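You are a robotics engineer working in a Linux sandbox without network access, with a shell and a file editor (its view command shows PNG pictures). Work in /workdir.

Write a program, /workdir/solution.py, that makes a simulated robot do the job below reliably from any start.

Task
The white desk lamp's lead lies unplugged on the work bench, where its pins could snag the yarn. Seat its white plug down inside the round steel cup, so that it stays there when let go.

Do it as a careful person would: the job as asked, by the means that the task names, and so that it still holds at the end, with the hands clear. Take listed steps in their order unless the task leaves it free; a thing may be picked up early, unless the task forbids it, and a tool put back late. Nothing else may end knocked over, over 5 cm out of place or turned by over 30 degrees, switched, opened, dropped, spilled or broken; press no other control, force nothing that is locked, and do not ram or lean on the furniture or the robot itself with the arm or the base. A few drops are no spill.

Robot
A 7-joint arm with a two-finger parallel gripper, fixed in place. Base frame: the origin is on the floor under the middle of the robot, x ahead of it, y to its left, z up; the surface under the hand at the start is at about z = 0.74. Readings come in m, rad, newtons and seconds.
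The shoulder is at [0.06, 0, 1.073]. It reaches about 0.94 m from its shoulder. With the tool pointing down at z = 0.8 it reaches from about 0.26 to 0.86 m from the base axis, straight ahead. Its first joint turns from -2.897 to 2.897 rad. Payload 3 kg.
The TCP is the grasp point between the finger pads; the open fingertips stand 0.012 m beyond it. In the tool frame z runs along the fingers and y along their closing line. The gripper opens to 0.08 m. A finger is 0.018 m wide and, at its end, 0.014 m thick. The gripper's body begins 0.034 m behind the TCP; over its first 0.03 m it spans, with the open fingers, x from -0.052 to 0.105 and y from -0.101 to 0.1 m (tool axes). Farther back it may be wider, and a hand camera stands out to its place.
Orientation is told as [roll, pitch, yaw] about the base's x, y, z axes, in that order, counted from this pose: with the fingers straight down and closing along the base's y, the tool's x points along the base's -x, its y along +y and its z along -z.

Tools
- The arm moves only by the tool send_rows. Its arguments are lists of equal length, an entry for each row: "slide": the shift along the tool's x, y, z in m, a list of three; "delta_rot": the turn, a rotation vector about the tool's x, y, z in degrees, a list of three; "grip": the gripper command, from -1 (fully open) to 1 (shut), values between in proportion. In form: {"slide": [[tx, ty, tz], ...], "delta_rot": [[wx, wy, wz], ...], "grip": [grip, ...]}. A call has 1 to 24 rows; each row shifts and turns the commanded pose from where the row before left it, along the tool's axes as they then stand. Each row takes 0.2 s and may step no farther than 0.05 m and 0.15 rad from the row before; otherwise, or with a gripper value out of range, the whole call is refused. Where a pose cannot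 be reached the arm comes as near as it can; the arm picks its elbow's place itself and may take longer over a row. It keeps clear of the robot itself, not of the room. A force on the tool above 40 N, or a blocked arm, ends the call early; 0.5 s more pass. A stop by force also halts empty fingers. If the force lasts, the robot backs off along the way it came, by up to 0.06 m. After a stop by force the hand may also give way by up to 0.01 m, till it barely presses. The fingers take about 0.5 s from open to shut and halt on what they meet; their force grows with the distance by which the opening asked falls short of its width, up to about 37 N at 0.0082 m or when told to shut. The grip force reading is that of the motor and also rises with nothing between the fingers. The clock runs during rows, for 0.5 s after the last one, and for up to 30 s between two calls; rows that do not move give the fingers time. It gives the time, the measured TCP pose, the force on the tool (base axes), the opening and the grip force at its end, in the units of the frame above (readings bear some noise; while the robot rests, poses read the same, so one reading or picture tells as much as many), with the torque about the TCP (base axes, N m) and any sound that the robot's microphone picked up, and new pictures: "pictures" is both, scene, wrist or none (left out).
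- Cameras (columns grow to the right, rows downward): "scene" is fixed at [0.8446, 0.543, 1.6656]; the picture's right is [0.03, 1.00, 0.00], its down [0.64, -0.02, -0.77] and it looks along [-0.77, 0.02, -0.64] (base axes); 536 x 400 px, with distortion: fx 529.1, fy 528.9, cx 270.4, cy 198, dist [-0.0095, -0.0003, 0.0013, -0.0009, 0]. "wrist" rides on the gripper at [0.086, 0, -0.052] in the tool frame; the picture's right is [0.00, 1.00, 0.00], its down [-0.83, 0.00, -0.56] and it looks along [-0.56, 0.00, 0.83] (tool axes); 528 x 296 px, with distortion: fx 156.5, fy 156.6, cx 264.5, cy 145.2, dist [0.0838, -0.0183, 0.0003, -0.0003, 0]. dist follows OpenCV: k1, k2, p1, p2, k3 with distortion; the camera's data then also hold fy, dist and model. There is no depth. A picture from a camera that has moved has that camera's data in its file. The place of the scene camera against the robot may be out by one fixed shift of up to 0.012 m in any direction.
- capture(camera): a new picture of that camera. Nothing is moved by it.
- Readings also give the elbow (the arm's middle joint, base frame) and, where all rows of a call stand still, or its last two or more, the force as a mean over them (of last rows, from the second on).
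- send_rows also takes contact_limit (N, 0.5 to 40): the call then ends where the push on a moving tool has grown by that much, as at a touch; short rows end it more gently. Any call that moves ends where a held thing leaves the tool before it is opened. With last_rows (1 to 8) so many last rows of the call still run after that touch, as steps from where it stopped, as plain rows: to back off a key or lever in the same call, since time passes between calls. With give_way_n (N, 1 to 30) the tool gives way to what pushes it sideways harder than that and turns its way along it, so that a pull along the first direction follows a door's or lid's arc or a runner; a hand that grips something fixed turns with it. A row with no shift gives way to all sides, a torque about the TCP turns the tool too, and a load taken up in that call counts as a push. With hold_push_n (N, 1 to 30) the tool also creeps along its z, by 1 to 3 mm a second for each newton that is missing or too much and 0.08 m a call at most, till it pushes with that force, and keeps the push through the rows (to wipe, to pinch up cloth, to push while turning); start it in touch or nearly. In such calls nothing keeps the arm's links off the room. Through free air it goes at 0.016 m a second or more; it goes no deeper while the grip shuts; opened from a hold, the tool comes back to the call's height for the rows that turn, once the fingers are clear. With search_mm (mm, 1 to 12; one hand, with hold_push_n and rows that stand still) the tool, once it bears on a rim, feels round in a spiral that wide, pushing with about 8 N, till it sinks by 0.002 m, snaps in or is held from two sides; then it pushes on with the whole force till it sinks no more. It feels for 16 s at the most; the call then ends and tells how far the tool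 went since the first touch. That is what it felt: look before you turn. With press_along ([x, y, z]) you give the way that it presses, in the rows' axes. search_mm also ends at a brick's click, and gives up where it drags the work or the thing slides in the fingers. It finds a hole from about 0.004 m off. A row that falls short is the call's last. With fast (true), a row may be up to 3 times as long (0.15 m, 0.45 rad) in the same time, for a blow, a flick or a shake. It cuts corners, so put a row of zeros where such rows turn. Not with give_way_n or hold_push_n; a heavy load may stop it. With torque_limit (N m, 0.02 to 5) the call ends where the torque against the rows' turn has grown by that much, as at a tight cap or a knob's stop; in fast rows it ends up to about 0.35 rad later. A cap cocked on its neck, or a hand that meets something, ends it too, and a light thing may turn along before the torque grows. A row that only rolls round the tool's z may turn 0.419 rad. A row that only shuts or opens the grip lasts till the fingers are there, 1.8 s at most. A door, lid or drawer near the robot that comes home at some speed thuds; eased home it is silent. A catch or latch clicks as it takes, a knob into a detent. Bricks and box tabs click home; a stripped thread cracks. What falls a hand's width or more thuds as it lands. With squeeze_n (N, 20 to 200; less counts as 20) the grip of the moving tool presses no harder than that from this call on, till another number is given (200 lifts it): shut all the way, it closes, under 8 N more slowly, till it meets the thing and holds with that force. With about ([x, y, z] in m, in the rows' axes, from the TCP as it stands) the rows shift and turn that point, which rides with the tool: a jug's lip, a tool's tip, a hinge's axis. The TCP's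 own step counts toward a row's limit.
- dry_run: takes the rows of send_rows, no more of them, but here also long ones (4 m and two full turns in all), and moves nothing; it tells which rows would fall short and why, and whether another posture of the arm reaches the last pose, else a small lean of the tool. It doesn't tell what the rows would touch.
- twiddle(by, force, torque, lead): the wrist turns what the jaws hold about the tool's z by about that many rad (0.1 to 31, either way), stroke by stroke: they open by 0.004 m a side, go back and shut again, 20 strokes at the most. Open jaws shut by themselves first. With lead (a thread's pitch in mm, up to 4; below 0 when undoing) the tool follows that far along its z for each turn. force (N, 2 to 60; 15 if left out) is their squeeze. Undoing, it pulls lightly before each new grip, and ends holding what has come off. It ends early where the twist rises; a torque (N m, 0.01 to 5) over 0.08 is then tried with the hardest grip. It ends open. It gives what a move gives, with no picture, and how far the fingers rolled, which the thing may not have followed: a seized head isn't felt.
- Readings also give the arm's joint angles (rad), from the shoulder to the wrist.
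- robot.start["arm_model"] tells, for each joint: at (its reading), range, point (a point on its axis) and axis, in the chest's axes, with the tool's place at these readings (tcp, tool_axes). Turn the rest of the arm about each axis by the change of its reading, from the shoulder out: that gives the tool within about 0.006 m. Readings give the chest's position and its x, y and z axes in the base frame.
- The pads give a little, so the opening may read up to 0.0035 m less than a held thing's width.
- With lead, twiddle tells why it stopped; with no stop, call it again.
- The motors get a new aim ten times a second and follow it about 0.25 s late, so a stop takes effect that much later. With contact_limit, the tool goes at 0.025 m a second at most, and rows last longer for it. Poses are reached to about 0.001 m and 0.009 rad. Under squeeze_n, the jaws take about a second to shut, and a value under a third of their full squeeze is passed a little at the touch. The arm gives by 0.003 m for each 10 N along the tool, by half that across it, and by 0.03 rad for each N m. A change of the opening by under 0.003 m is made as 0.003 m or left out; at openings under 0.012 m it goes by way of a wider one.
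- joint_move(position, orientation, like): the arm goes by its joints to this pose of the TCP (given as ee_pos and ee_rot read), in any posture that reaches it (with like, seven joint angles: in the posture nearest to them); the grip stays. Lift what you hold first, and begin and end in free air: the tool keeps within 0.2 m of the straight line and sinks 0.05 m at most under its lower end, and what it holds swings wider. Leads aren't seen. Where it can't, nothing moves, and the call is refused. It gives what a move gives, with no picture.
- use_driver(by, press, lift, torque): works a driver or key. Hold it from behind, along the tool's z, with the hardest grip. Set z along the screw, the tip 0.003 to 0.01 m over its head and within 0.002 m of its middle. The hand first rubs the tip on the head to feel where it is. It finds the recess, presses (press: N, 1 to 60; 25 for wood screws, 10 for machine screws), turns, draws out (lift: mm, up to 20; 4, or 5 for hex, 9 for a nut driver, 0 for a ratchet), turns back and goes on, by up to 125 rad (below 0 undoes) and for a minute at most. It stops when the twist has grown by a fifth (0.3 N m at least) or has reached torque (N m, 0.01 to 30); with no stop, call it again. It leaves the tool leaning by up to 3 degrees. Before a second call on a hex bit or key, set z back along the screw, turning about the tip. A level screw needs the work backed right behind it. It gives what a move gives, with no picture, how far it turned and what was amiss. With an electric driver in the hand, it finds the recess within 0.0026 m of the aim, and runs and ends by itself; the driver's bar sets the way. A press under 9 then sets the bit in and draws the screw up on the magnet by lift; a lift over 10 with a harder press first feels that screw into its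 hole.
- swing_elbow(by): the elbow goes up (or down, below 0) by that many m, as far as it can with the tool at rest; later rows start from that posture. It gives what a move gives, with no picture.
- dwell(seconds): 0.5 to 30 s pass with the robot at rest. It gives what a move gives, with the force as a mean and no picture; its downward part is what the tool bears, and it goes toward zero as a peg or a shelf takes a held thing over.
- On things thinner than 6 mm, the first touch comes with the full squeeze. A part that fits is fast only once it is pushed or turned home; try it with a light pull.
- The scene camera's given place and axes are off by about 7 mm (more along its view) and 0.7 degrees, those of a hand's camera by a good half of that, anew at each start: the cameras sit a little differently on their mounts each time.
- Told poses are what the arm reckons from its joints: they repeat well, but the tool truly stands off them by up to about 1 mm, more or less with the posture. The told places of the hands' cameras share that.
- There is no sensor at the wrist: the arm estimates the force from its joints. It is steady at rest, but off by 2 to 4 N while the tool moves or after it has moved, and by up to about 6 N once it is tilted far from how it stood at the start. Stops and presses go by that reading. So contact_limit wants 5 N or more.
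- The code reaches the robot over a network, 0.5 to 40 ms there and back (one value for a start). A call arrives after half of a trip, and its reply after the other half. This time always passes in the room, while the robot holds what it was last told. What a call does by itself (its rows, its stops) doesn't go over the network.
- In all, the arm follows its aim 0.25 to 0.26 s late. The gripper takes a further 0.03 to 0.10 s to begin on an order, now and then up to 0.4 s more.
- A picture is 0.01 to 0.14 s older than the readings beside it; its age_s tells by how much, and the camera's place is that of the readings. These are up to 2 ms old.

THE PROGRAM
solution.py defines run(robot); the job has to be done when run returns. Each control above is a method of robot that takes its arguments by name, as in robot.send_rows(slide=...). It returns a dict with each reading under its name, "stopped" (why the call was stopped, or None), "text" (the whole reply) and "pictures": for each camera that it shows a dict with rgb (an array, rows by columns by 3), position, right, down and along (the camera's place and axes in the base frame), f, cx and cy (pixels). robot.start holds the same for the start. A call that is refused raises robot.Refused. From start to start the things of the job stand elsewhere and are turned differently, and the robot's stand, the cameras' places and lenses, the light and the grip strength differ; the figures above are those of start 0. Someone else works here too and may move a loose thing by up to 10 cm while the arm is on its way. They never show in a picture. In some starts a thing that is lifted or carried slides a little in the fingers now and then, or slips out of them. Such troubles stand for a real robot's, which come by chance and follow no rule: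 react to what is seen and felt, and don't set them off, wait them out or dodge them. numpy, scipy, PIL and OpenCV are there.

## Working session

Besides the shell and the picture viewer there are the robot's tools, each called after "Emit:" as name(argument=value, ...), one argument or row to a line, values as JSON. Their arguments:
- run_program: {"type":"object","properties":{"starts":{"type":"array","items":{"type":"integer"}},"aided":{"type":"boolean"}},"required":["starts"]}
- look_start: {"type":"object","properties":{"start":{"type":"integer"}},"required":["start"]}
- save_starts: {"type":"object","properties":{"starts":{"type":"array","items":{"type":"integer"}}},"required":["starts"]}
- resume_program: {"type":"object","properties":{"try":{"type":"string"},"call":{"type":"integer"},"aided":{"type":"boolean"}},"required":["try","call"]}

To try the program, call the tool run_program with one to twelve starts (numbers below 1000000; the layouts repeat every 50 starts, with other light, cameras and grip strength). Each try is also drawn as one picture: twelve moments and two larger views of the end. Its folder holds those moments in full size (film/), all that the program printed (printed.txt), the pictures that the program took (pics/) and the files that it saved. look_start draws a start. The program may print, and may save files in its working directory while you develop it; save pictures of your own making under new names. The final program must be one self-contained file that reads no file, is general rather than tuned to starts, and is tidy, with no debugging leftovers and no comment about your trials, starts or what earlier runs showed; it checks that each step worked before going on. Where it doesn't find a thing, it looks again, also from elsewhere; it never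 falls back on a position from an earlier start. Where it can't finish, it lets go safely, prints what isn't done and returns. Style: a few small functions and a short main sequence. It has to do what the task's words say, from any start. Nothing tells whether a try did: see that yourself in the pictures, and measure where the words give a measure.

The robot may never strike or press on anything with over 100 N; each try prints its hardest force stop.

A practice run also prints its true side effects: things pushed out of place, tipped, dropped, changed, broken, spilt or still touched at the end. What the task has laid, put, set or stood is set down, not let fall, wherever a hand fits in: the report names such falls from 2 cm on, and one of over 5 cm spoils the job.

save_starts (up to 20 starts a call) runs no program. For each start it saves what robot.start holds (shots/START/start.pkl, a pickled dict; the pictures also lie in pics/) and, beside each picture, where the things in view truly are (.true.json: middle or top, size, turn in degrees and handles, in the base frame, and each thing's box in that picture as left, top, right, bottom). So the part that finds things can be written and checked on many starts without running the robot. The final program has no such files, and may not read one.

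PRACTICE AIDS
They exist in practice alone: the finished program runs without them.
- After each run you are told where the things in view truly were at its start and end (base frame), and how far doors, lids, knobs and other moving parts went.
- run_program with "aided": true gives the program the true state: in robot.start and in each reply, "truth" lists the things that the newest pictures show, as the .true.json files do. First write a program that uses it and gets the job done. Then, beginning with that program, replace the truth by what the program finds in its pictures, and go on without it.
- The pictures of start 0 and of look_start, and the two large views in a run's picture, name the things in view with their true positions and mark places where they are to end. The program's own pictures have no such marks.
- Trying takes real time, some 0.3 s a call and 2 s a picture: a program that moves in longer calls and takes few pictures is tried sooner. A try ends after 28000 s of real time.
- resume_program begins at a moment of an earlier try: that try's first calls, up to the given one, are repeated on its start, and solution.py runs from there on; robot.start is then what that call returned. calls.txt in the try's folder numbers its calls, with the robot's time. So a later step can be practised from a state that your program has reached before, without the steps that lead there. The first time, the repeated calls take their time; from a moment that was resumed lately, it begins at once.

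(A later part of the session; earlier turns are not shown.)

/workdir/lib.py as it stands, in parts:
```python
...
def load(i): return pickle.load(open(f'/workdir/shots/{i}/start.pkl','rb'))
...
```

Emit:
run_program(
  starts=[0,1,2,5,6,15],
  aided=true,
)

```text
start 0: the program ran to its end; ended at 84 s after 57 calls; force stops 0; side effects: none; picture: runs/016_start0/film.png
truly, at the start (base frame, m): desk lamp plug middle [0.11, 0.739, 0.761], turned 1.0 degrees; steel cup top [0.145, 0.645, 0.744], turned -174.0 degrees
truly, at the end (base frame, m): desk lamp plug middle [0.15, 0.649, 0.796], turned 118.0 degrees; steel cup middle [0.145, 0.645, 0.798], turned -173.0 degrees; desk lamp cord middle [0.132, 0.767, 0.781]; desk lamp middle [0.02, 0.889, 0.968], turned -77.0 degrees; desk lamp switch middle [0.1, 0.86, 0.762], slid to -0.0 (shut 0.0, open 0.002); woven sample middle [-0.148, 0.727, 0.741], its own corners [[-0.256, 0.621, 0.742], [-0.039, 0.626, 0.741], [-0.043, 0.826, 0.741], [-0.26, 0.821, 0.741]], 100% lying open; yarn scale tare button middle [-0.085, 0.884, 0.759], slid to -0.0 (shut 0.0, open 0.002)
truly, parts that move: yarn scale tare button slides from 0 (shut) to 2 (open) mm: -0 at the start, -0 to -0 on the way, -0 at the end; desk lamp switch slides from 0 (shut) to 2 (open) mm: -0 at the start, -0 to -0 on the way, -0 at the end
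## z0.925 60.2 plug [0.09, 0.521, 0.853] 101.0 85 cup [0.086, 0.524, 0.798] 0 None
go [0.0934 0.541  0.91  ] err [-0.0002 -0.0007 -0.0004] 0.0 F [0.1, -1.0, -1.7] w 0.0046 q [1.414, 0.168, 0.091, 2.4, -0.079, 0.363, 0.113]
## z0.910 61.5 plug [0.087, 0.522, 0.837] 99.0 83 cup [0.086, 0.524, 0.798] 0 None
go [0.0934 0.541  0.875 ] err [-0.0007 -0.0003 -0.0002] 0.0 F [2.3, -0.9, 0.5] w 0.0046 q [1.473, 0.251, 0.031, 2.4, -0.075, 0.279, 0.113]
## z0.875 63.4 plug [0.088, 0.523, 0.802] 99.0 84 cup [0.086, 0.524, 0.798] 0 None
jaws 0.0198 0.0 [2.4, -0.6, 0.6] None
go [0.0934 0.541  0.935 ] err [0.0001 0.0004 0.0004] 0.0 F [0.7, 0.3, -2.7] w 0.0198 q [1.452, 0.112, 0.058, 2.389, -0.049, 0.428, 0.091]
go [0.0917 0.5737 0.935 ] err [ 0.0001  0.0001 -0.001 ] 0.005 F [2.2, -2.1, -1.5] w 0.0198 q [1.438, 0.405, 0.08, 1.836, -0.014, 1.206, 0.066]
## check 67.5 plug [0.092, 0.527, 0.79] 99.0 90 cup [0.086, 0.524, 0.798] 0 None
jaws 0.0802 0.0 [2.5, -0.8, -1.5] None
go [0.083  0.4641 0.97  ] err [ 0.0008  0.0005 -0.0005] 0.006 F [1.6, 1.2, -2.0] w 0.0802 q [1.414, -0.169, 0.112, 2.625, 0.035, 0.469, -0.026]
## back look 70.1 plug [0.092, 0.527, 0.79] 99.0 90 cup [0.086, 0.524, 0.798] 0 None
go [0.0855 0.514  0.885 ] err [-0.0006 -0.0001 -0.0007] 0.007 F [1.1, -1.4, -0.9] w 0.0802 q [1.477, 0.169, 0.044, 2.491, -0.002, 0.274, 0.0]
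## back near 71.6 plug [0.092, 0.527, 0.79] 99.0 90 cup [0.086, 0.524, 0.798] 0 None
go [0.086 0.524 0.84 ] err [ 0.0001 -0.0007  0.0003] 0.004 F [0.4, -0.8, -0.6] w 0.0802 q [1.494, 0.307, 0.023, 2.449, -0.042, 0.18, 0.033]
jaws 0.0684 18.3 [0.4, -1.1, -0.6] None
go [0.086 0.524 0.844] err [-0.0002  0.0002 -0.0011] 0.0 F [-0.4, 0.0, -4.3] w 0.0684 q [1.491, 0.302, 0.024, 2.447, -0.04, 0.187, 0.031]
go [0.145 0.645 0.844] err [-0.0004  0.0002  0.0014] 0.0 F [0.5, -3.0, -3.0] w 0.0684 q [1.384, 0.552, 0.054, 1.986, -0.03, 0.398, -0.068]
## back moved 79.7 plug None None None cup [0.144, 0.645, 0.802] 0 None
go [0.145 0.645 0.84 ] err [ 0.0003 -0.0003  0.0006] 0.001 F [0.8, -1.6, -1.3] w 0.0684 q [1.384, 0.562, 0.054, 1.984, -0.031, 0.389, -0.066]
jaws 0.0802 0.1 [-0.2, -0.4, -1.0] None
go [0.1445 0.635  0.885 ] err [ 0.0002 -0.0003 -0.0012] 0.0 F [2.9, 0.3, -1.6] w 0.0802 q [1.372, 0.45, 0.065, 2.033, -0.028, 0.452, -0.07]
go [0.142  0.5851 0.97  ] err [0.0007 0.     0.0003] 0.005 F [2.1, 0.1, -2.2] w 0.0802 q [1.33, 0.169, 0.098, 2.197, 0.016, 0.567, -0.106]
## back after 84.4 plug [0.15, 0.649, 0.796] 118.0 75 cup [0.145, 0.645, 0.798] 0 None

start 1: the program ran to its end; ended at 70 s after 45 calls; force stops 0; side effects: none; picture: runs/016_start1/film.png
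truly, at the start (base frame, m): desk lamp plug middle [0.06, 0.834, 0.761], turned 2.0 degrees; steel cup top [-0.007, 0.749, 0.744], turned -178.0 degrees
truly, at the end (base frame, m): desk lamp plug middle [-0.001, 0.75, 0.792], turned 95.0 degrees; steel cup top [-0.007, 0.749, 0.744], turned -174.0 degrees; steel cup middle [-0.007, 0.749, 0.798], turned -174.0 degrees; desk lamp cord middle [0.044, 0.878, 0.781]; woven sample middle [-0.198, 0.827, 0.741], its own corners [[-0.306, 0.721, 0.742], [-0.089, 0.726, 0.741], [-0.093, 0.926, 0.741], [-0.31, 0.921, 0.741]], 100% lying open; desk lamp middle [-0.026, 0.994, 0.968], turned -78.0 degrees; desk lamp switch middle [0.054, 0.963, 0.762], slid to -0.0 (shut 0.0, open 0.002); yarn scale tare button middle [-0.135, 0.984, 0.759], slid to -0.0 (shut 0.0, open 0.002); pencil middle [-0.335, 0.8, 0.744], turned 88.0 degrees
truly, parts that move: yarn scale tare button slides from 0 (shut) to 2 (open) mm: -0 at the start, -0 to -0 on the way, -0 at the end; desk lamp switch slides from 0 (shut) to 2 (open) mm: -0 at the start, -0 to -0 on the way, -0 at the end
 q [1.681, 0.452, -0.014, 1.943, -0.115, 0.552, 0.41]
## z0.910 47.8 plug [-0.003, 0.643, 0.838] 94.0 85 cup [-0.004, 0.644, 0.798] 0 [-0.004, 0.644, 0.744]
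go [3.000e-04 6.581e-01 8.750e-01] err [-0.     -0.0002 -0.0003] 0.0 F [-0.2, -1.1, -2.2] w 0.005 q [1.679, 0.517, -0.014, 1.943, -0.126, 0.485, 0.422]
## z0.875 49.9 plug [-0.003, 0.643, 0.803] 94.0 86 cup [-0.004, 0.644, 0.798] 0 [-0.004, 0.644, 0.744]
jaws 0.0202 0.1 [-0.2, -0.5, -1.3] None
go [3.000e-04 6.581e-01 9.350e-01] err [ 0.0001 -0.0007 -0.0002] 0.002 F [-0.6, -1.4, -1.5] w 0.0202 q [1.665, 0.408, 0.003, 1.937, -0.119, 0.6, 0.41]
go [0.0039 0.6928 0.935 ] err [-0.0008  0.0003  0.0013] 0.006 F [-0.5, -1.6, -1.2] w 0.0202 q [1.6, 0.796, 0.045, 1.183, 0.049, 1.447, 0.271]
## check 53.9 plug [0.0, 0.645, 0.789] 85.0 94 cup [-0.004, 0.644, 0.798] 0 [-0.004, 0.644, 0.744]
jaws 0.0799 0.1 [-0.4, -1.4, -1.3] None
go [0.0019 0.5843 0.97  ] err [ 0.0005 -0.0002 -0.0008] 0.006 F [0.1, -0.9, -0.4] w 0.0799 q [1.571, 0.161, 0.098, 2.21, -0.031, 0.567, 0.021]
## back look 56.6 plug [0.0, 0.645, 0.789] 85.0 94 cup [-0.004, 0.644, 0.798] 0 [-0.004, 0.644, 0.744]
go [-0.003  0.634  0.885] err [-0.0001  0.0006  0.0014] 0.003 F [-0.2, -1.9, -0.7] w 0.0799 q [1.613, 0.44, 0.056, 2.044, -0.054, 0.45, 0.04]
## back near 57.9 plug [0.0, 0.645, 0.789] 85.0 94 cup [-0.004, 0.644, 0.798] 0 [-0.004, 0.644, 0.744]
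go [-0.004  0.644  0.84 ] err [ 0.0001 -0.0001 -0.0005] 0.004 F [-0.6, -1.4, 0.6] w 0.0799 q [1.614, 0.557, 0.052, 2.0, -0.07, 0.377, 0.051]
jaws 0.0695 18.0 [-0.5, -1.5, 0.3] None
go [-0.004  0.644  0.844] err [-0.0002  0.0003 -0.0008] 0.0 F [-0.1, -1.9, -2.4] w 0.0695 q [1.614, 0.55, 0.052, 1.998, -0.07, 0.386, 0.051]
go [-0.007  0.749  0.844] err [-0.0005 -0.0007 -0.0001] 0.002 F [0.4, -1.4, -2.6] w 0.0695 q [1.606, 0.813, 0.065, 1.513, -0.075, 0.609, 0.035]
## back moved 65.5 plug None None None cup [-0.007, 0.749, 0.802] 0 [-0.007, 0.749, 0.749]
go [-0.007  0.749  0.84 ] err [0.0004 0.0006 0.0009] 0.0 F [0.3, -1.8, -2.5] w 0.0695 q [1.604, 0.82, 0.065, 1.506, -0.077, 0.606, 0.035]
jaws 0.0799 0.1 [0.6, -1.3, -0.5] None
go [-0.006  0.739  0.885] err [0.0004 0.0003 0.0002] 0.002 F [-0.2, -0.9, -2.1] w 0.0799 q [1.595, 0.714, 0.077, 1.573, -0.077, 0.648, 0.035]
go [-0.0011  0.6893  0.97  ] err [-0.0003 -0.0006 -0.0007] 0.001 F [0.9, -1.0, -0.9] w 0.0799 q [1.595, 0.44, 0.07, 1.794, -0.044, 0.7, 0.019]
## back after 70.2 plug [-0.001, 0.75, 0.792] 95.0 85 cup [-0.007, 0.749, 0.798] 0 [-0.007, 0.749, 0.744]

start 2: the program ran to its end; ended at 70 s after 45 calls; force stops 0; side effects: none; picture: runs/016_start2/film.png
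truly, at the start (base frame, m): desk lamp plug middle [0.11, 0.834, 0.761], turned 2.0 degrees; steel cup middle [0.148, 0.725, 0.798], turned -165.0 degrees
truly, at the end (base frame, m): desk lamp plug middle [0.153, 0.729, 0.795], turned 120.0 degrees; steel cup middle [0.148, 0.725, 0.798], turned -164.0 degrees; desk lamp cord middle [0.137, 0.859, 0.782]; desk lamp switch middle [0.106, 0.963, 0.762], slid to -0.0 (shut 0.0, open 0.002); desk lamp middle [0.027, 0.998, 0.968], turned -81.0 degrees; woven sample middle [-0.148, 0.827, 0.741], its own corners [[-0.256, 0.721, 0.742], [-0.039, 0.726, 0.741], [-0.043, 0.926, 0.741], [-0.26, 0.921, 0.741]], 100% lying open; yarn scale tare button middle [-0.085, 0.984, 0.759], slid to -0.0 (shut 0.0, open 0.002)
truly, parts that move: yarn scale tare button slides from 0 (shut) to 2 (open) mm: -0 at the start, -0 to -0 on the way, -0 at the end; desk lamp switch slides from 0 (shut) to 2 (open) mm: -0 at the start, -0 to -0 on the way, -0 at the end
ug [0.089, 0.616, 0.853] 101.0 83 cup [0.089, 0.618, 0.798] 0 None
go [0.0948 0.6328 0.91  ] err [ 0.0002  0.0001 -0.0003] 0.0 F [0.4, 1.9, 1.5] w 0.0051 q [1.463, 0.386, 0.052, 2.059, -0.066, 0.489, 0.091]
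## z0.910 47.5 plug [0.09, 0.617, 0.838] 100.0 83 cup [0.089, 0.618, 0.798] 0 None
go [0.0948 0.6328 0.875 ] err [-0.0001  0.      0.0009] 0.0 F [0.0, 0.1, -0.4] w 0.0051 q [1.464, 0.45, 0.051, 2.061, -0.08, 0.422, 0.103]
## z0.875 49.4 plug [0.091, 0.617, 0.804] 100.0 84 cup [0.089, 0.618, 0.798] 0 None
jaws 0.0201 0.0 [-0.1, 0.2, 0.3] None
go [0.0948 0.6328 0.935 ] err [-0.0004 -0.0004  0.0003] 0.0 F [-1.6, -0.3, -1.8] w 0.0201 q [1.449, 0.337, 0.072, 2.056, -0.068, 0.541, 0.093]
go [0.0939 0.6678 0.935 ] err [0.0001 0.0003 0.0003] 0.006 F [0.7, -2.7, -0.3] w 0.0201 q [1.449, 0.702, 0.093, 1.347, -0.04, 1.395, 0.065]
## check 53.2 plug [0.095, 0.621, 0.789] 94.0 92 cup [0.089, 0.618, 0.798] 0 None
jaws 0.0801 0.0 [0.1, -2.7, -0.2] None
go [0.0862 0.5581 0.97  ] err [-0.0001 -0.0001  0.0005] 0.006 F [0.8, 1.5, -2.4] w 0.0801 q [1.443, 0.084, 0.082, 2.314, -0.024, 0.532, 0.021]
## back look 56.0 plug [0.095, 0.621, 0.789] 94.0 92 cup [0.089, 0.618, 0.798] 0 None
go [0.0885 0.608  0.885 ] err [-0.0001  0.0007  0.0004] 0.006 F [-0.3, -1.1, 1.7] w 0.0801 q [1.438, 0.377, 0.084, 2.154, -0.065, 0.407, 0.049]
## back near 57.3 plug [0.095, 0.621, 0.789] 94.0 92 cup [0.089, 0.618, 0.798] 0 None
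go [0.089 0.618 0.84 ] err [ 0.0003  0.0001 -0.0004] 0.008 F [-0.1, 0.9, 1.6] w 0.0801 q [1.443, 0.496, 0.073, 2.114, -0.089, 0.321, 0.058]
jaws 0.0687 17.3 [0.4, -0.1, 1.4] None
go [0.089 0.618 0.844] err [-0.0007 -0.0003 -0.0009] 0.003 F [-0.6, 2.8, -1.2] w 0.0687 q [1.443, 0.487, 0.075, 2.115, -0.089, 0.328, 0.058]
go [0.148 0.725 0.844] err [ 0.001  -0.0001  0.0008] 0.003 F [-0.4, -0.1, -1.9] w 0.0687 q [1.388, 0.749, 0.066, 1.63, -0.044, 0.552, -0.061]
## back moved 65.5 plug None None None cup [0.149, 0.725, 0.803] 0 None
go [0.148 0.725 0.84 ] err [-0.0002  0.0002  0.    ] 0.003 F [-1.0, 1.9, -0.1] w 0.0687 q [1.389, 0.757, 0.066, 1.628, -0.045, 0.545, -0.059]
jaws 0.0797 0.0 [-2.2, 1.3, 0.5] None
go [0.1475 0.715  0.885 ] err [-0.0009  0.0006  0.    ] 0.0 F [1.7, 1.0, -2.3] w 0.0797 q [1.379, 0.651, 0.077, 1.686, -0.045, 0.593, -0.058]
go [0.1452 0.6651 0.97  ] err [ 0.0001 -0.0004 -0.0004] 0.007 F [1.4, 3.1, -1.7] w 0.0797 q [1.353, 0.38, 0.096, 1.887, -0.038, 0.67, -0.056]
## back after 70.0 plug [0.153, 0.729, 0.795] 120.0 75 cup [0.148, 0.725, 0.798] 0 None

start 5: the program ran to its end; ended at 70 s after 45 calls; force stops 0; side effects: none; picture: runs/016_start5/film.png
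truly, at the start (base frame, m): desk lamp plug middle [0.11, 0.784, 0.761], turned 2.0 degrees; steel cup top [0.115, 0.661, 0.744], turned 4.0 degrees
truly, at the end (base frame, m): desk lamp plug middle [0.121, 0.667, 0.794], turned 120.0 degrees; steel cup top [0.115, 0.662, 0.744], turned 8.0 degrees; steel cup middle [0.115, 0.662, 0.798], turned 8.0 degrees; desk lamp cord middle [0.123, 0.805, 0.781]; desk lamp switch middle [0.105, 0.911, 0.762], slid to -0.0 (shut 0.0, open 0.002); desk lamp middle [0.026, 0.946, 0.968], turned -81.0 degrees; woven sample middle [-0.148, 0.777, 0.741], its own corners [[-0.256, 0.671, 0.742], [-0.039, 0.676, 0.741], [-0.043, 0.876, 0.741], [-0.26, 0.871, 0.741]], 100% lying open; yarn scale tare button middle [-0.085, 0.934, 0.759], slid to -0.0 (shut 0.0, open 0.002)
truly, parts that move: yarn scale tare button slides from 0 (shut) to 2 (open) mm: -0 at the start, -0 to -0 on the way, -0 at the end; desk lamp switch slides from 0 (shut) to 2 (open) mm: -0 at the start, -0 to -0 on the way, -0 at the end
.0002  0.0002] 0.002 F [-0.7, 1.4, -0.5] w 0.005 q [1.468, 0.267, 0.042, 2.248, -0.052, 0.412, 0.073]
## z0.910 46.2 plug [0.091, 0.571, 0.839] 100.0 84 cup [0.089, 0.572, 0.798] 0 [0.089, 0.572, 0.744]
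go [0.0956 0.5843 0.875 ] err [ 0.0003  0.0001 -0.0006] 0.0 F [0.0, -0.4, -1.3] w 0.005 q [1.466, 0.347, 0.038, 2.246, -0.066, 0.335, 0.084]
## z0.875 48.4 plug [0.092, 0.571, 0.803] 99.0 84 cup [0.089, 0.572, 0.798] 0 [0.089, 0.572, 0.744]
jaws 0.0202 0.0 [0.0, -0.2, -0.5] None
go [0.0956 0.5843 0.935 ] err [0.0005 0.0002 0.0004] 0.002 F [-0.9, -0.7, 0.7] w 0.0202 q [1.447, 0.216, 0.061, 2.239, -0.051, 0.471, 0.07]
go [0.0948 0.6188 0.935 ] err [-0.0001  0.0003  0.0005] 0.006 F [0.1, -0.8, -3.3] w 0.0202 q [1.442, 0.536, 0.084, 1.623, -0.024, 1.286, 0.058]
## check 52.4 plug [0.096, 0.575, 0.789] 97.0 91 cup [0.089, 0.572, 0.798] 0 [0.089, 0.572, 0.744]
jaws 0.0799 0.0 [-1.0, 0.2, -4.0] None
go [0.086  0.5121 0.97  ] err [-0.0002  0.0004 -0.0002] 0.002 F [-1.4, -0.1, -1.7] w 0.0799 q [1.401, -0.035, 0.119, 2.468, 0.01, 0.499, -0.009]
## back look 55.8 plug [0.096, 0.575, 0.789] 97.0 91 cup [0.089, 0.572, 0.798] 0 [0.089, 0.572, 0.744]
go [0.0885 0.562  0.885 ] err [ 0.0009 -0.0011  0.0002] 0.002 F [-1.2, -0.3, -1.2] w 0.0799 q [1.447, 0.271, 0.068, 2.33, -0.045, 0.333, 0.028]
## back near 57.9 plug None None None cup [0.089, 0.572, 0.798] 0 [0.089, 0.572, 0.744]
go [0.089 0.572 0.84 ] err [-0.0002 -0.0003 -0.0001] 0.002 F [-0.9, -0.7, 0.2] w 0.0799 q [1.456, 0.401, 0.056, 2.281, -0.072, 0.25, 0.051]
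jaws 0.068 19.7 [-1.9, 0.3, -1.2] None
go [0.089 0.572 0.844] err [ 0.      0.0009 -0.0012] 0.002 F [-1.2, -1.8, -2.7] w 0.068 q [1.454, 0.396, 0.058, 2.278, -0.07, 0.26, 0.051]
go [0.115 0.661 0.844] err [ 0.0008 -0.0013  0.0013] 0.002 F [-3.0, 0.7, -2.6] w 0.068 q [1.414, 0.578, 0.072, 1.939, -0.068, 0.417, 0.009]
## back moved 65.3 plug None None None cup [0.116, 0.66, 0.803] 0 [0.116, 0.66, 0.749]
go [0.115 0.661 0.84 ] err [-0.0002  0.0007  0.    ] 0.003 F [-1.3, -1.0, -3.3] w 0.068 q [1.417, 0.593, 0.07, 1.929, -0.072, 0.412, 0.012]
jaws 0.0799 0.0 [-0.9, -0.9, -2.4] None
go [0.1145 0.651  0.885 ] err [-0.0001  0.0006  0.    ] 0.0 F [-1.7, 1.3, -2.5] w 0.0799 q [1.401, 0.48, 0.086, 1.983, -0.065, 0.471, 0.009]
go [0.112  0.6011 0.97  ] err [-0.0008 -0.0011 -0.0006] 0.001 F [-0.4, 1.4, -0.5] w 0.0799 q [1.363, 0.201, 0.122, 2.157, -0.03, 0.576, -0.017]
## back after 70.0 plug [0.121, 0.667, 0.794] 120.0 76 cup [0.115, 0.662, 0.798] 0 [0.115, 0.662, 0.744]

start 6: the program ran to its end; ended at 41 s after 24 calls; force stops 1, the hardest at 40 N; side effects: none; picture: runs/016_start6/film.png
truly, at the start (base frame, m): desk lamp plug middle [0.632, 0.477, 0.761], turned -43.0 degrees; steel cup top [0.283, 0.564, 0.744], turned 84.0 degrees; steel cup middle [0.283, 0.564, 0.798], turned 84.0 degrees; old warp slip middle [0.24, 0.771, 0.74], its own corners [[0.171, 0.795, 0.74], [0.252, 0.698, 0.74], [0.31, 0.747, 0.74], [0.229, 0.844, 0.74]], 100% lying open; pencil middle [0.329, 0.732, 0.744], turned 43.0 degrees
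truly, at the end (base frame, m): desk lamp plug middle [0.287, 0.559, 0.787], turned 15.0 degrees; steel cup top [0.283, 0.564, 0.744], turned 85.0 degrees; steel cup middle [0.283, 0.564, 0.798], turned 85.0 degrees; desk lamp cord middle [0.478, 0.544, 0.783]; woven sample middle [0.445, 0.654, 0.741], its own corners [[0.293, 0.656, 0.742], [0.45, 0.506, 0.741], [0.589, 0.65, 0.741], [0.432, 0.8, 0.741]], 100% lying open; pencil middle [0.329, 0.732, 0.744], turned 43.0 degrees; old warp slip middle [0.24, 0.771, 0.74], its own corners [[0.171, 0.795, 0.74], [0.252, 0.698, 0.74], [0.31, 0.747, 0.74], [0.229, 0.844, 0.74]], 100% lying open; yarn scale tare button middle [0.6, 0.721, 0.759], slid to -0.0 (shut 0.0, open 0.002); desk lamp switch middle [0.657, 0.59, 0.762], slid to -0.0 (shut 0.0, open 0.002); desk lamp middle [0.703, 0.662, 0.968], turned -179.0 degrees; warp card middle [0.134, 0.87, 0.74], turned -41.0 degrees; yarn scale middle [0.622, 0.82, 0.749], turned -45.0 degrees; ball winder crank middle [0.474, 0.948, 0.769], turned to -0.0 degrees (shut 0.0, open 360.0)
truly, parts that move: yarn scale tare button slides from 0 (shut) to 2 (open) mm: -0 at the start, -0 to -0 on the way, -0 at the end; desk lamp switch slides from 0 (shut) to 2 (open) mm: -0 at the start, -0 to -0 on the way, -0 at the end; ball winder crank turns from 0 (shut) to 360 (open) degrees: -0 at the start, -0 to -0 on the way, -0 at the end
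6 0.914 ] err [-0.0007  0.     -0.0008] 0.004 F [2.0, -0.1, -3.1] w 0.005 q [0.86, 0.4, -0.178, 2.007, -0.134, 0.597, 0.89]
go [0.5372 0.3723 0.994 ] err [ 0.0007 -0.0002  0.0009] 0.002 F [2.3, 1.8, -3.7] w 0.005 q [0.866, 0.192, -0.183, 2.075, -0.161, 0.737, 0.885]
## lifted 20.8 plug [0.523, 0.382, 0.924] 9.0 79 cup [0.283, 0.564, 0.798] 0 None
go [0.3029 0.5656 0.99  ] err [ 0.0001  0.0001 -0.0002] 0.008 F [0.2, -2.9, -1.8] w 0.005 q [1.157, 0.25, 0.051, 1.983, -0.274, 0.845, 1.304]
jaws 0.005 39.4 [-0.1, -2.8, -1.7] None
## hang 28.7 plug [0.287, 0.563, 0.918] 24.0 86 cup [0.283, 0.564, 0.798] 0 [0.283, 0.564, 0.744]
go [0.2997 0.5599 0.97  ] err [-0.0008  0.0011  0.001 ] 0.002 F [2.0, -2.5, 0.5] w 0.005 q [1.157, 0.26, 0.051, 2.021, -0.286, 0.798, 1.323]
## z0.970 30.3 plug [0.283, 0.564, 0.899] 21.0 82 cup [0.283, 0.564, 0.798] 0 [0.283, 0.564, 0.744]
go [0.2997 0.5599 0.955 ] err [-0.0001 -0.0007 -0.0003] 0.002 F [0.0, -1.1, -0.8] w 0.005 q [1.155, 0.281, 0.047, 2.037, -0.297, 0.761, 1.332]
## z0.955 31.6 plug [0.284, 0.564, 0.883] 19.0 81 cup [0.283, 0.564, 0.798] 0 [0.283, 0.564, 0.744]
go [0.2997 0.5599 0.94  ] err [ 0.0001 -0.0004 -0.0004] 0.0 F [-0.5, -0.6, 1.8] w 0.005 q [1.155, 0.307, 0.045, 2.042, -0.307, 0.731, 1.344]
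## z0.940 32.7 plug [0.284, 0.564, 0.868] 19.0 81 cup [0.283, 0.564, 0.798] 0 [0.283, 0.564, 0.744]
go [0.2997 0.5599 0.925 ] err [-0.0001  0.001   0.0002] 0.007 F [-2.1, -1.2, -0.4] w 0.005 q [1.196, 0.332, 0.003, 2.049, -0.305, 0.691, 1.349]
## z0.925 33.9 plug [0.286, 0.578, 0.857] 11.0 71 cup [0.285, 0.572, 0.801] 8 [0.283, 0.565, 0.748]
go [0.2997 0.5599 0.91  ] err [0.0004 0.0003 0.    ] 0.003 F [0.8, 0.4, 0.8] w 0.005 q [1.196, 0.356, 0.0, 2.058, -0.318, 0.658, 1.361]
## z0.910 35.3 plug [0.284, 0.562, 0.838] 20.0 83 cup [0.283, 0.564, 0.798] 0 [0.283, 0.564, 0.744]
go [0.2997 0.5599 0.875 ] err [-0.0002 -0.0001  0.0002] 0.0 F [-0.6, -0.6, -0.4] w 0.005 q [1.201, 0.422, -0.01, 2.061, -0.342, 0.59, 1.391]
## z0.875 37.4 plug [0.283, 0.562, 0.803] 20.0 83 cup [0.283, 0.564, 0.798] 0 [0.283, 0.564, 0.744]
jaws 0.0202 0.1 [-0.4, -0.6, 0.4] None
go [0.2997 0.5599 0.935 ] err [ 0.0008 -0.0004 -0.0005] 0.002 F [-2.6, 0.1, -2.4] w 0.0202 q [1.185, 0.312, 0.012, 2.051, -0.304, 0.707, 1.344]
go [0.3328 0.568  0.935 ] err [-0.0007  0.0005 -0.0004] 0.002 F [1.2, -1.2, -0.2] w 0.0202 q [0.923, 0.492, 0.159, 1.728, 0.197, 1.105, 0.885]
## check 41.3 plug [0.287, 0.559, 0.787] 15.0 90 cup [0.283, 0.564, 0.798] 0 [0.283, 0.564, 0.744]

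start 15: the program ran to its end; ended at 72 s after 45 calls; force stops 0; side effects: none; picture: runs/016_start15/film.png
truly, at the start (base frame, m): desk lamp plug middle [0.11, 0.784, 0.761], turned 2.0 degrees; steel cup middle [0.002, 0.702, 0.798], turned -87.0 degrees
truly, at the end (base frame, m): desk lamp plug middle [0.008, 0.703, 0.79], turned 89.0 degrees; steel cup middle [0.001, 0.702, 0.798], turned -84.0 degrees; desk lamp cord middle [0.075, 0.823, 0.781]; woven sample middle [-0.148, 0.777, 0.741], its own corners [[-0.256, 0.671, 0.742], [-0.039, 0.676, 0.741], [-0.043, 0.876, 0.741], [-0.26, 0.871, 0.741]], 100% lying open; desk lamp middle [0.023, 0.946, 0.968], turned -85.0 degrees; desk lamp switch middle [0.099, 0.906, 0.762], slid to -0.0 (shut 0.0, open 0.002); yarn scale tare button middle [-0.085, 0.934, 0.759], slid to -0.0 (shut 0.0, open 0.002); pencil middle [-0.285, 0.75, 0.744], turned 88.0 degrees
truly, parts that move: yarn scale tare button slides from 0 (shut) to 2 (open) mm: -0 at the start, -0 to -0 on the way, -0 at the end; desk lamp switch slides from 0 (shut) to 2 (open) mm: -0 at the start, -0 to -0 on the way, -0 at the end
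71, 0.518, 0.548]
## z0.925 48.5 plug [-0.008, 0.603, 0.858] 79.0 73 cup [-0.003, 0.6, 0.801] 7 None
go [0.0111 0.608  0.91  ] err [ 0.0006 -0.0004 -0.0006] 0.002 F [-1.3, -0.4, -0.8] w 0.0051 q [1.655, 0.33, 0.0, 2.14, -0.18, 0.483, 0.555]
## z0.910 49.9 plug [0.004, 0.593, 0.838] 88.0 84 cup [0.003, 0.594, 0.798] 0 None
go [0.0111 0.608  0.875 ] err [-0.0006 -0.0001  0.0003] 0.003 F [-0.4, 0.3, 0.0] w 0.0051 q [1.66, 0.4, -0.005, 2.138, -0.201, 0.415, 0.578]
## z0.875 51.8 plug [0.005, 0.593, 0.804] 88.0 85 cup [0.003, 0.594, 0.798] 0 None
jaws 0.0201 0.1 [-0.4, 0.6, 0.8] None
go [0.0111 0.608  0.935 ] err [-0.0004 -0.0002 -0.0005] 0.0 F [-1.0, 0.8, 0.1] w 0.0201 q [1.639, 0.283, 0.023, 2.131, -0.175, 0.539, 0.548]
go [0.0176 0.6415 0.935 ] err [0.     0.0001 0.    ] 0.006 F [-2.9, 0.3, -0.2] w 0.0201 q [1.527, 0.597, 0.103, 1.527, 0.045, 1.3, 0.351]
## check 55.7 plug [0.009, 0.595, 0.79] 84.0 91 cup [0.003, 0.594, 0.798] 0 None
jaws 0.0799 0.1 [-2.4, 0.0, 0.5] None
go [0.0087 0.5343 0.97  ] err [ 0.0014 -0.0006  0.0005] 0.008 F [-1.7, 0.0, 0.7] w 0.0799 q [1.522, 0.026, 0.141, 2.389, 0.0, 0.517, -0.01]
## back look 58.6 plug [0.009, 0.595, 0.79] 84.0 91 cup [0.003, 0.594, 0.798] 0 None
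go [0.004 0.584 0.885] err [-0.0004  0.0015  0.0001] 0.004 F [-0.6, 0.5, -0.6] w 0.0799 q [1.536, 0.332, 0.122, 2.234, -0.106, 0.372, 0.08]
## back near 60.0 plug [0.009, 0.595, 0.79] 84.0 91 cup [0.003, 0.594, 0.798] 0 None
go [0.003 0.594 0.84 ] err [-0.0005 -0.0005 -0.0005] 0.004 F [-0.5, 1.1, -0.8] w 0.0799 q [1.583, 0.45, 0.075, 2.194, -0.108, 0.29, 0.084]
jaws 0.0677 18.0 [-0.9, 1.2, -0.9] None
go [0.003 0.594 0.844] err [ 0.0004 -0.0001 -0.001 ] 0.0 F [-0.1, 0.9, -2.3] w 0.0677 q [1.578, 0.443, 0.079, 2.194, -0.106, 0.297, 0.08]
go [0.002 0.702 0.844] err [-0.0005 -0.001   0.001 ] 0.0 F [-0.8, 0.7, -2.1] w 0.0677 q [1.567, 0.679, 0.091, 1.758, -0.108, 0.501, 0.059]
## back moved 67.8 plug None None None cup [0.001, 0.701, 0.803] 0 None
go [0.002 0.702 0.84 ] err [0.0002 0.0008 0.0003] 0.0 F [-0.8, 1.3, -2.1] w 0.0677 q [1.567, 0.693, 0.091, 1.749, -0.11, 0.496, 0.059]
jaws 0.0799 0.1 [-0.7, 1.0, -0.7] None
go [0.003 0.692 0.885] err [0.0001 0.0001 0.0008] 0.0 F [-1.2, 1.5, 0.2] w 0.0799 q [1.553, 0.581, 0.106, 1.806, -0.105, 0.55, 0.056]
go [0.0077 0.6423 0.97  ] err [ 0.0006 -0.0007 -0.0015] 0.007 F [-1.4, 0.9, -0.6] w 0.0799 q [1.504, 0.312, 0.152, 1.995, -0.066, 0.632, 0.021]
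## back after 72.4 plug [0.008, 0.703, 0.79] 89.0 85 cup [0.001, 0.702, 0.798] 0 None
```

```bash
cd /workdir && head -24 runs/016_start6/printed.txt; cat runs/016_start6/calls.txt | head -14; grep -h '##' runs/016_start15/printed.txt; grep -h '## hang\|## z0.925\|## z0.940' runs/016_start{0,1,2,5}/printed.txt
```

```text
## start 0.0 plug [0.632, 0.477, 0.761] -43.0 15 cup [0.283, 0.564, 0.798] 0 [0.283, 0.564, 0.744]
jump [0.31491476 0.33379405 1.12      ] [0.315, 0.3339, 1.1196] [0.901, -0.545, 0.016, 2.536, 0.014, 0.939, -0.009] None
go [0.3149 0.3338 1.12  ] err [ 0.0001  0.     -0.0003] 0.005 F [0.0, 0.3, 1.1] w 0.0799 q [0.899, -0.543, 0.017, 2.536, 0.009, 0.942, -0.01]
## survey 3.3 plug [0.632, 0.477, 0.761] -43.0 15 cup [0.283, 0.564, 0.798] 0 [0.283, 0.564, 0.744]
go [0.4784 0.3489 1.001 ] err [0.0002 0.0003 0.0011] 0.002 F [-0.5, -0.9, -0.3] w 0.0799 q [0.763, -0.009, -0.068, 2.335, -0.002, 0.604, 0.003]
## plug look 5.2 plug [0.632, 0.477, 0.761] -43.0 15 cup [0.283, 0.564, 0.798] 0 [0.283, 0.564, 0.744]
cup rel plug [-0.30829856 -0.18526198  0.037     ] dist hold 0.37048261979177033
go [0.5655 0.3582 0.954 ] err [ 0.0002 -0.0001 -0.0003] 0.007 F [-1.9, 0.3, 0.9] w 0.0799 q [0.789, 0.29, -0.157, 2.056, -0.152, 0.651, 0.848]
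## hover 7.2 plug [0.632, 0.477, 0.761] -43.0 15 cup [0.283, 0.564, 0.798] 0 None
jaws 0.0259 0.0 [2.2, 0.9, 0.0] None
go [0.6221 0.4148 0.804 ] err [ 0.0006 -0.0007  0.0015] 0.002 F [0.5, -2.0, 0.0] w 0.0259 q [0.782, 0.764, -0.145, 1.71, -0.084, 0.524, 0.84]
## near 9.8 plug [0.632, 0.477, 0.761] -43.0 15 cup [0.283, 0.564, 0.798] 0 None
STOP stopped in row 12: the force on the tool passed its limit at 40 N (the readings are from after the stop); the commanded pose is now the measured one
go [0.6221 0.4148 0.749 ] err [-0.0006  0.0007  0.005 ] 0.0 F [0.0, 0.6, 0.7] w 0.0259 q [0.778, 0.874, -0.141, 1.669, -0.08, 0.457, 0.852]
go [0.6215 0.4155 0.755 ] err [0.0009 0.0006 0.    ] 0.002 F [-0.3, 1.3, -0.4] w 0.0259 q [0.778, 0.874, -0.141, 1.665, -0.08, 0.459, 0.85]
jaws 0.005 38.7 [-0.1, 1.6, -0.3] None
## pinched 14.4 plug [0.633, 0.478, 0.761] -43.0 15 cup [0.283, 0.564, 0.798] 0 None
go [0.608  0.4148 0.804 ] err [0.0002 0.0009 0.0003] 0.004 F [4.8, 3.5, -1.0] w 0.0052 q [0.801, 0.74, -0.15, 1.765, -0.091, 0.492, 0.857]
go [0.5585 0.3936 0.914 ] err [-0.0007  0.     -0.0008] 0.004 F [2.0, -0.1, -3.1] w 0.005 q [0.86, 0.4, -0.178, 2.007, -0.134, 0.597, 0.89]
go [0.5372 0.3723 0.994 ] err [ 0.0007 -0.0002  0.0009] 0.002 F [2.3, 1.8, -3.7] w 0.005 q [0.866, 0.192, -0.183, 2.075, -0.161, 0.737, 0.885]
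## lifted 20.8 plug [0.523, 0.382, 0.924] 9.0 79 cup [0.283, 0.564, 0.798] 0 None
go [0.3029 0.5656 0.99  ] err [ 0.0001  0.0001 -0.0002] 0.008 F [0.2, -2.9, -1.8] w 0.005 q [1.157, 0.25, 0.051, 1.983, -0.274, 0.845, 1.304]
jaws 0.005 39.4 [-0.1, -2.8, -1.7] None
## hang 28.7 plug [0.287, 0.563, 0.918] 24.0 86 cup [0.283, 0.564, 0.798] 0 [0.283, 0.564, 0.744]
1 2.6 s joint_move
2 3.3 s send_rows
3 5.2 s send_rows
4 7.2 s send_rows
5 8.1 s send_rows
6 9.8 s send_rows
7 12.8 s send_rows
8 13.5 s send_rows
9 14.4 s send_rows
10 15.9 s send_rows
11 18.7 s send_rows
12 20.8 s send_rows
13 26.1 s send_rows
14 27.0 s send_rows
## start 0.0 plug [0.11, 0.784, 0.761] 2.0 15 cup [0.002, 0.702, 0.798] 0 None
## survey 4.2 plug [0.11, 0.784, 0.761] 2.0 15 cup [0.002, 0.702, 0.798] 0 [0.002, 0.702, 0.744]
## plug look 6.1 plug [0.11, 0.784, 0.761] 2.0 15 cup [0.002, 0.702, 0.798] 0 None
## park look 8.2 plug [0.11, 0.784, 0.761] 2.0 15 cup [0.002, 0.702, 0.798] 0 None
## park near 9.6 plug [0.11, 0.784, 0.761] 2.0 15 cup [0.002, 0.702, 0.798] 0 None
## park moved 17.6 plug [0.11, 0.784, 0.761] 2.0 15 cup [0.002, 0.594, 0.804] 0 None
## park after 22.2 plug [0.11, 0.784, 0.761] 2.0 15 cup [0.002, 0.594, 0.798] 0 None
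## hover 24.4 plug [0.11, 0.784, 0.761] 2.0 15 cup [0.002, 0.594, 0.798] 0 None
## near 27.3 plug [0.11, 0.784, 0.761] 2.0 15 cup [0.002, 0.594, 0.798] 0 None
## pinched 32.0 plug [0.111, 0.784, 0.761] 3.0 15 cup [0.002, 0.594, 0.798] 0 None
## lifted 38.5 plug [0.099, 0.639, 0.923] 53.0 79 cup [0.002, 0.594, 0.798] 0 None
## hang 42.8 plug [0.005, 0.597, 0.919] 91.0 87 cup [0.002, 0.594, 0.798] 0 [0.002, 0.594, 0.744]
## z0.970 44.4 plug [0.003, 0.594, 0.899] 89.0 84 cup [0.002, 0.594, 0.798] 0 None
## z0.955 45.8 plug [0.003, 0.594, 0.884] 88.0 83 cup [0.002, 0.594, 0.798] 0 None
## z0.940 47.1 plug [0.001, 0.595, 0.869] 87.0 82 cup [0.002, 0.594, 0.798] 0 None
## z0.925 48.5 plug [-0.008, 0.603, 0.858] 79.0 73 cup [-0.003, 0.6, 0.801] 7 None
## z0.910 49.9 plug [0.004, 0.593, 0.838] 88.0 84 cup [0.003, 0.594, 0.798] 0 None
## z0.875 51.8 plug [0.005, 0.593, 0.804] 88.0 85 cup [0.003, 0.594, 0.798] 0 None
## check 55.7 plug [0.009, 0.595, 0.79] 84.0 91 cup [0.003, 0.594, 0.798] 0 None
## back look 58.6 plug [0.009, 0.595, 0.79] 84.0 91 cup [0.003, 0.594, 0.798] 0 None
## back near 60.0 plug [0.009, 0.595, 0.79] 84.0 91 cup [0.003, 0.594, 0.798] 0 None
## back moved 67.8 plug None None None cup [0.001, 0.701, 0.803] 0 None
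## back after 72.4 plug [0.008, 0.703, 0.79] 89.0 85 cup [0.001, 0.702, 0.798] 0 None
## hang 54.8 plug [0.087, 0.526, 0.917] 103.0 87 cup [0.086, 0.524, 0.798] 0 [0.086, 0.524, 0.744]
## z0.940 59.0 plug [0.085, 0.525, 0.867] 98.0 81 cup [0.086, 0.524, 0.798] 0 None
## z0.925 60.2 plug [0.09, 0.521, 0.853] 101.0 85 cup [0.086, 0.524, 0.798] 0 None
## hang 41.3 plug [-0.003, 0.648, 0.919] 97.0 87 cup [-0.007, 0.644, 0.798] 0 [-0.007, 0.644, 0.744]
## z0.940 45.3 plug [-0.008, 0.644, 0.869] 93.0 82 cup [-0.007, 0.644, 0.798] 0 [-0.007, 0.644, 0.744]
## z0.925 46.7 plug [-0.02, 0.65, 0.857] 85.0 71 cup [-0.014, 0.648, 0.801] 8 [-0.008, 0.644, 0.748]
## hang 41.2 plug [0.092, 0.622, 0.919] 104.0 87 cup [0.089, 0.618, 0.798] 0 [0.089, 0.618, 0.744]
## z0.940 45.2 plug [0.087, 0.618, 0.868] 99.0 81 cup [0.089, 0.618, 0.798] 0 None
## z0.925 46.4 plug [0.089, 0.616, 0.853] 101.0 83 cup [0.089, 0.618, 0.798] 0 None
## hang 39.5 plug [0.093, 0.573, 0.918] 104.0 87 cup [0.09, 0.569, 0.798] 0 [0.09, 0.569, 0.744]
## z0.940 43.7 plug [0.09, 0.569, 0.868] 100.0 82 cup [0.09, 0.569, 0.798] 0 [0.09, 0.569, 0.744]
## z0.925 44.9 plug [0.078, 0.574, 0.857] 92.0 71 cup [0.084, 0.573, 0.801] 8 [0.09, 0.569, 0.748]
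```

View /workdir/runs/016_start6/film.png

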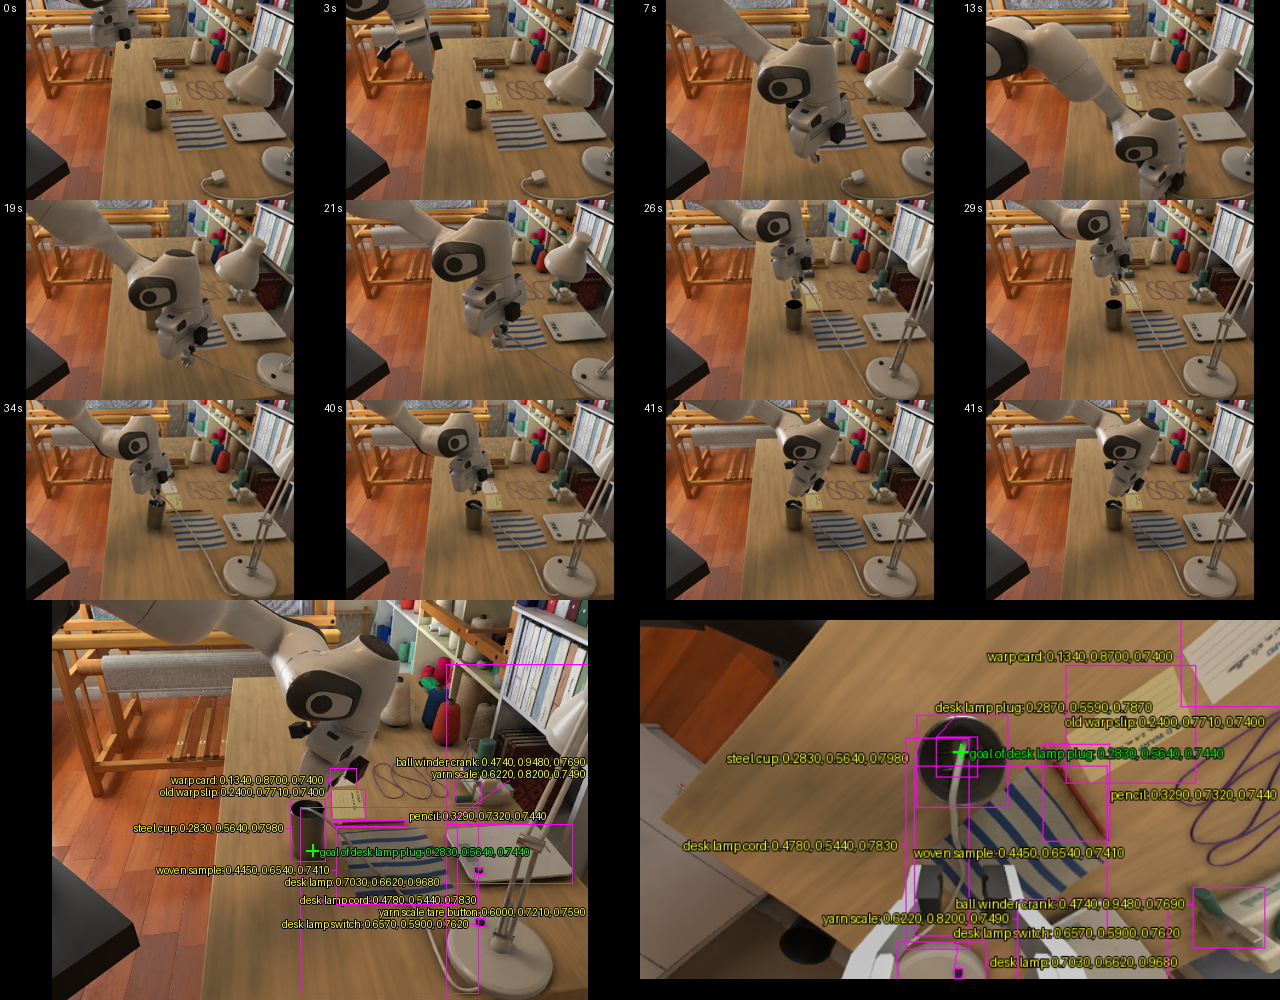

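```bash
cd /workdir && ls runs/016_start5 && cat > tmp/vw.py <<'E'
import sys,pickle,cv2,numpy as np,glob
def L(run): return pickle.load(open(f'/workdir/runs/{run}/log.pkl','rb'))
if __name__=='__main__':
    ims=[]
    for run in sys.argv[1].split(','):
        for e in L(run):
            if e['tag'] in sys.argv[2].split(','):
                im=e['pictures']['wrist']['rgb'][...,::-1].copy(); cv2.putText(im,run[9:]+' '+e['tag'],(3,16),0,.55,(0,255,0),2); ims.append(im)
    c=int(sys.argv[3])
    while len(ims)%c: ims.append(ims[0]*0)
    cv2.imwrite('/workdir/tmp/v.png',np.vstack([np.hstack(ims[i:i+c]) for i in range(0,len(ims),c)]))
E
python3 tmp/vw.py 016_start5,016_start15 "survey,plug look,park look,park near,hover,near,pinched,lifted,hang,check,back near,back after" 4
```

```text
calls.txt
film
film.png
log.pkl
pics
printed.txt
solution.py
```

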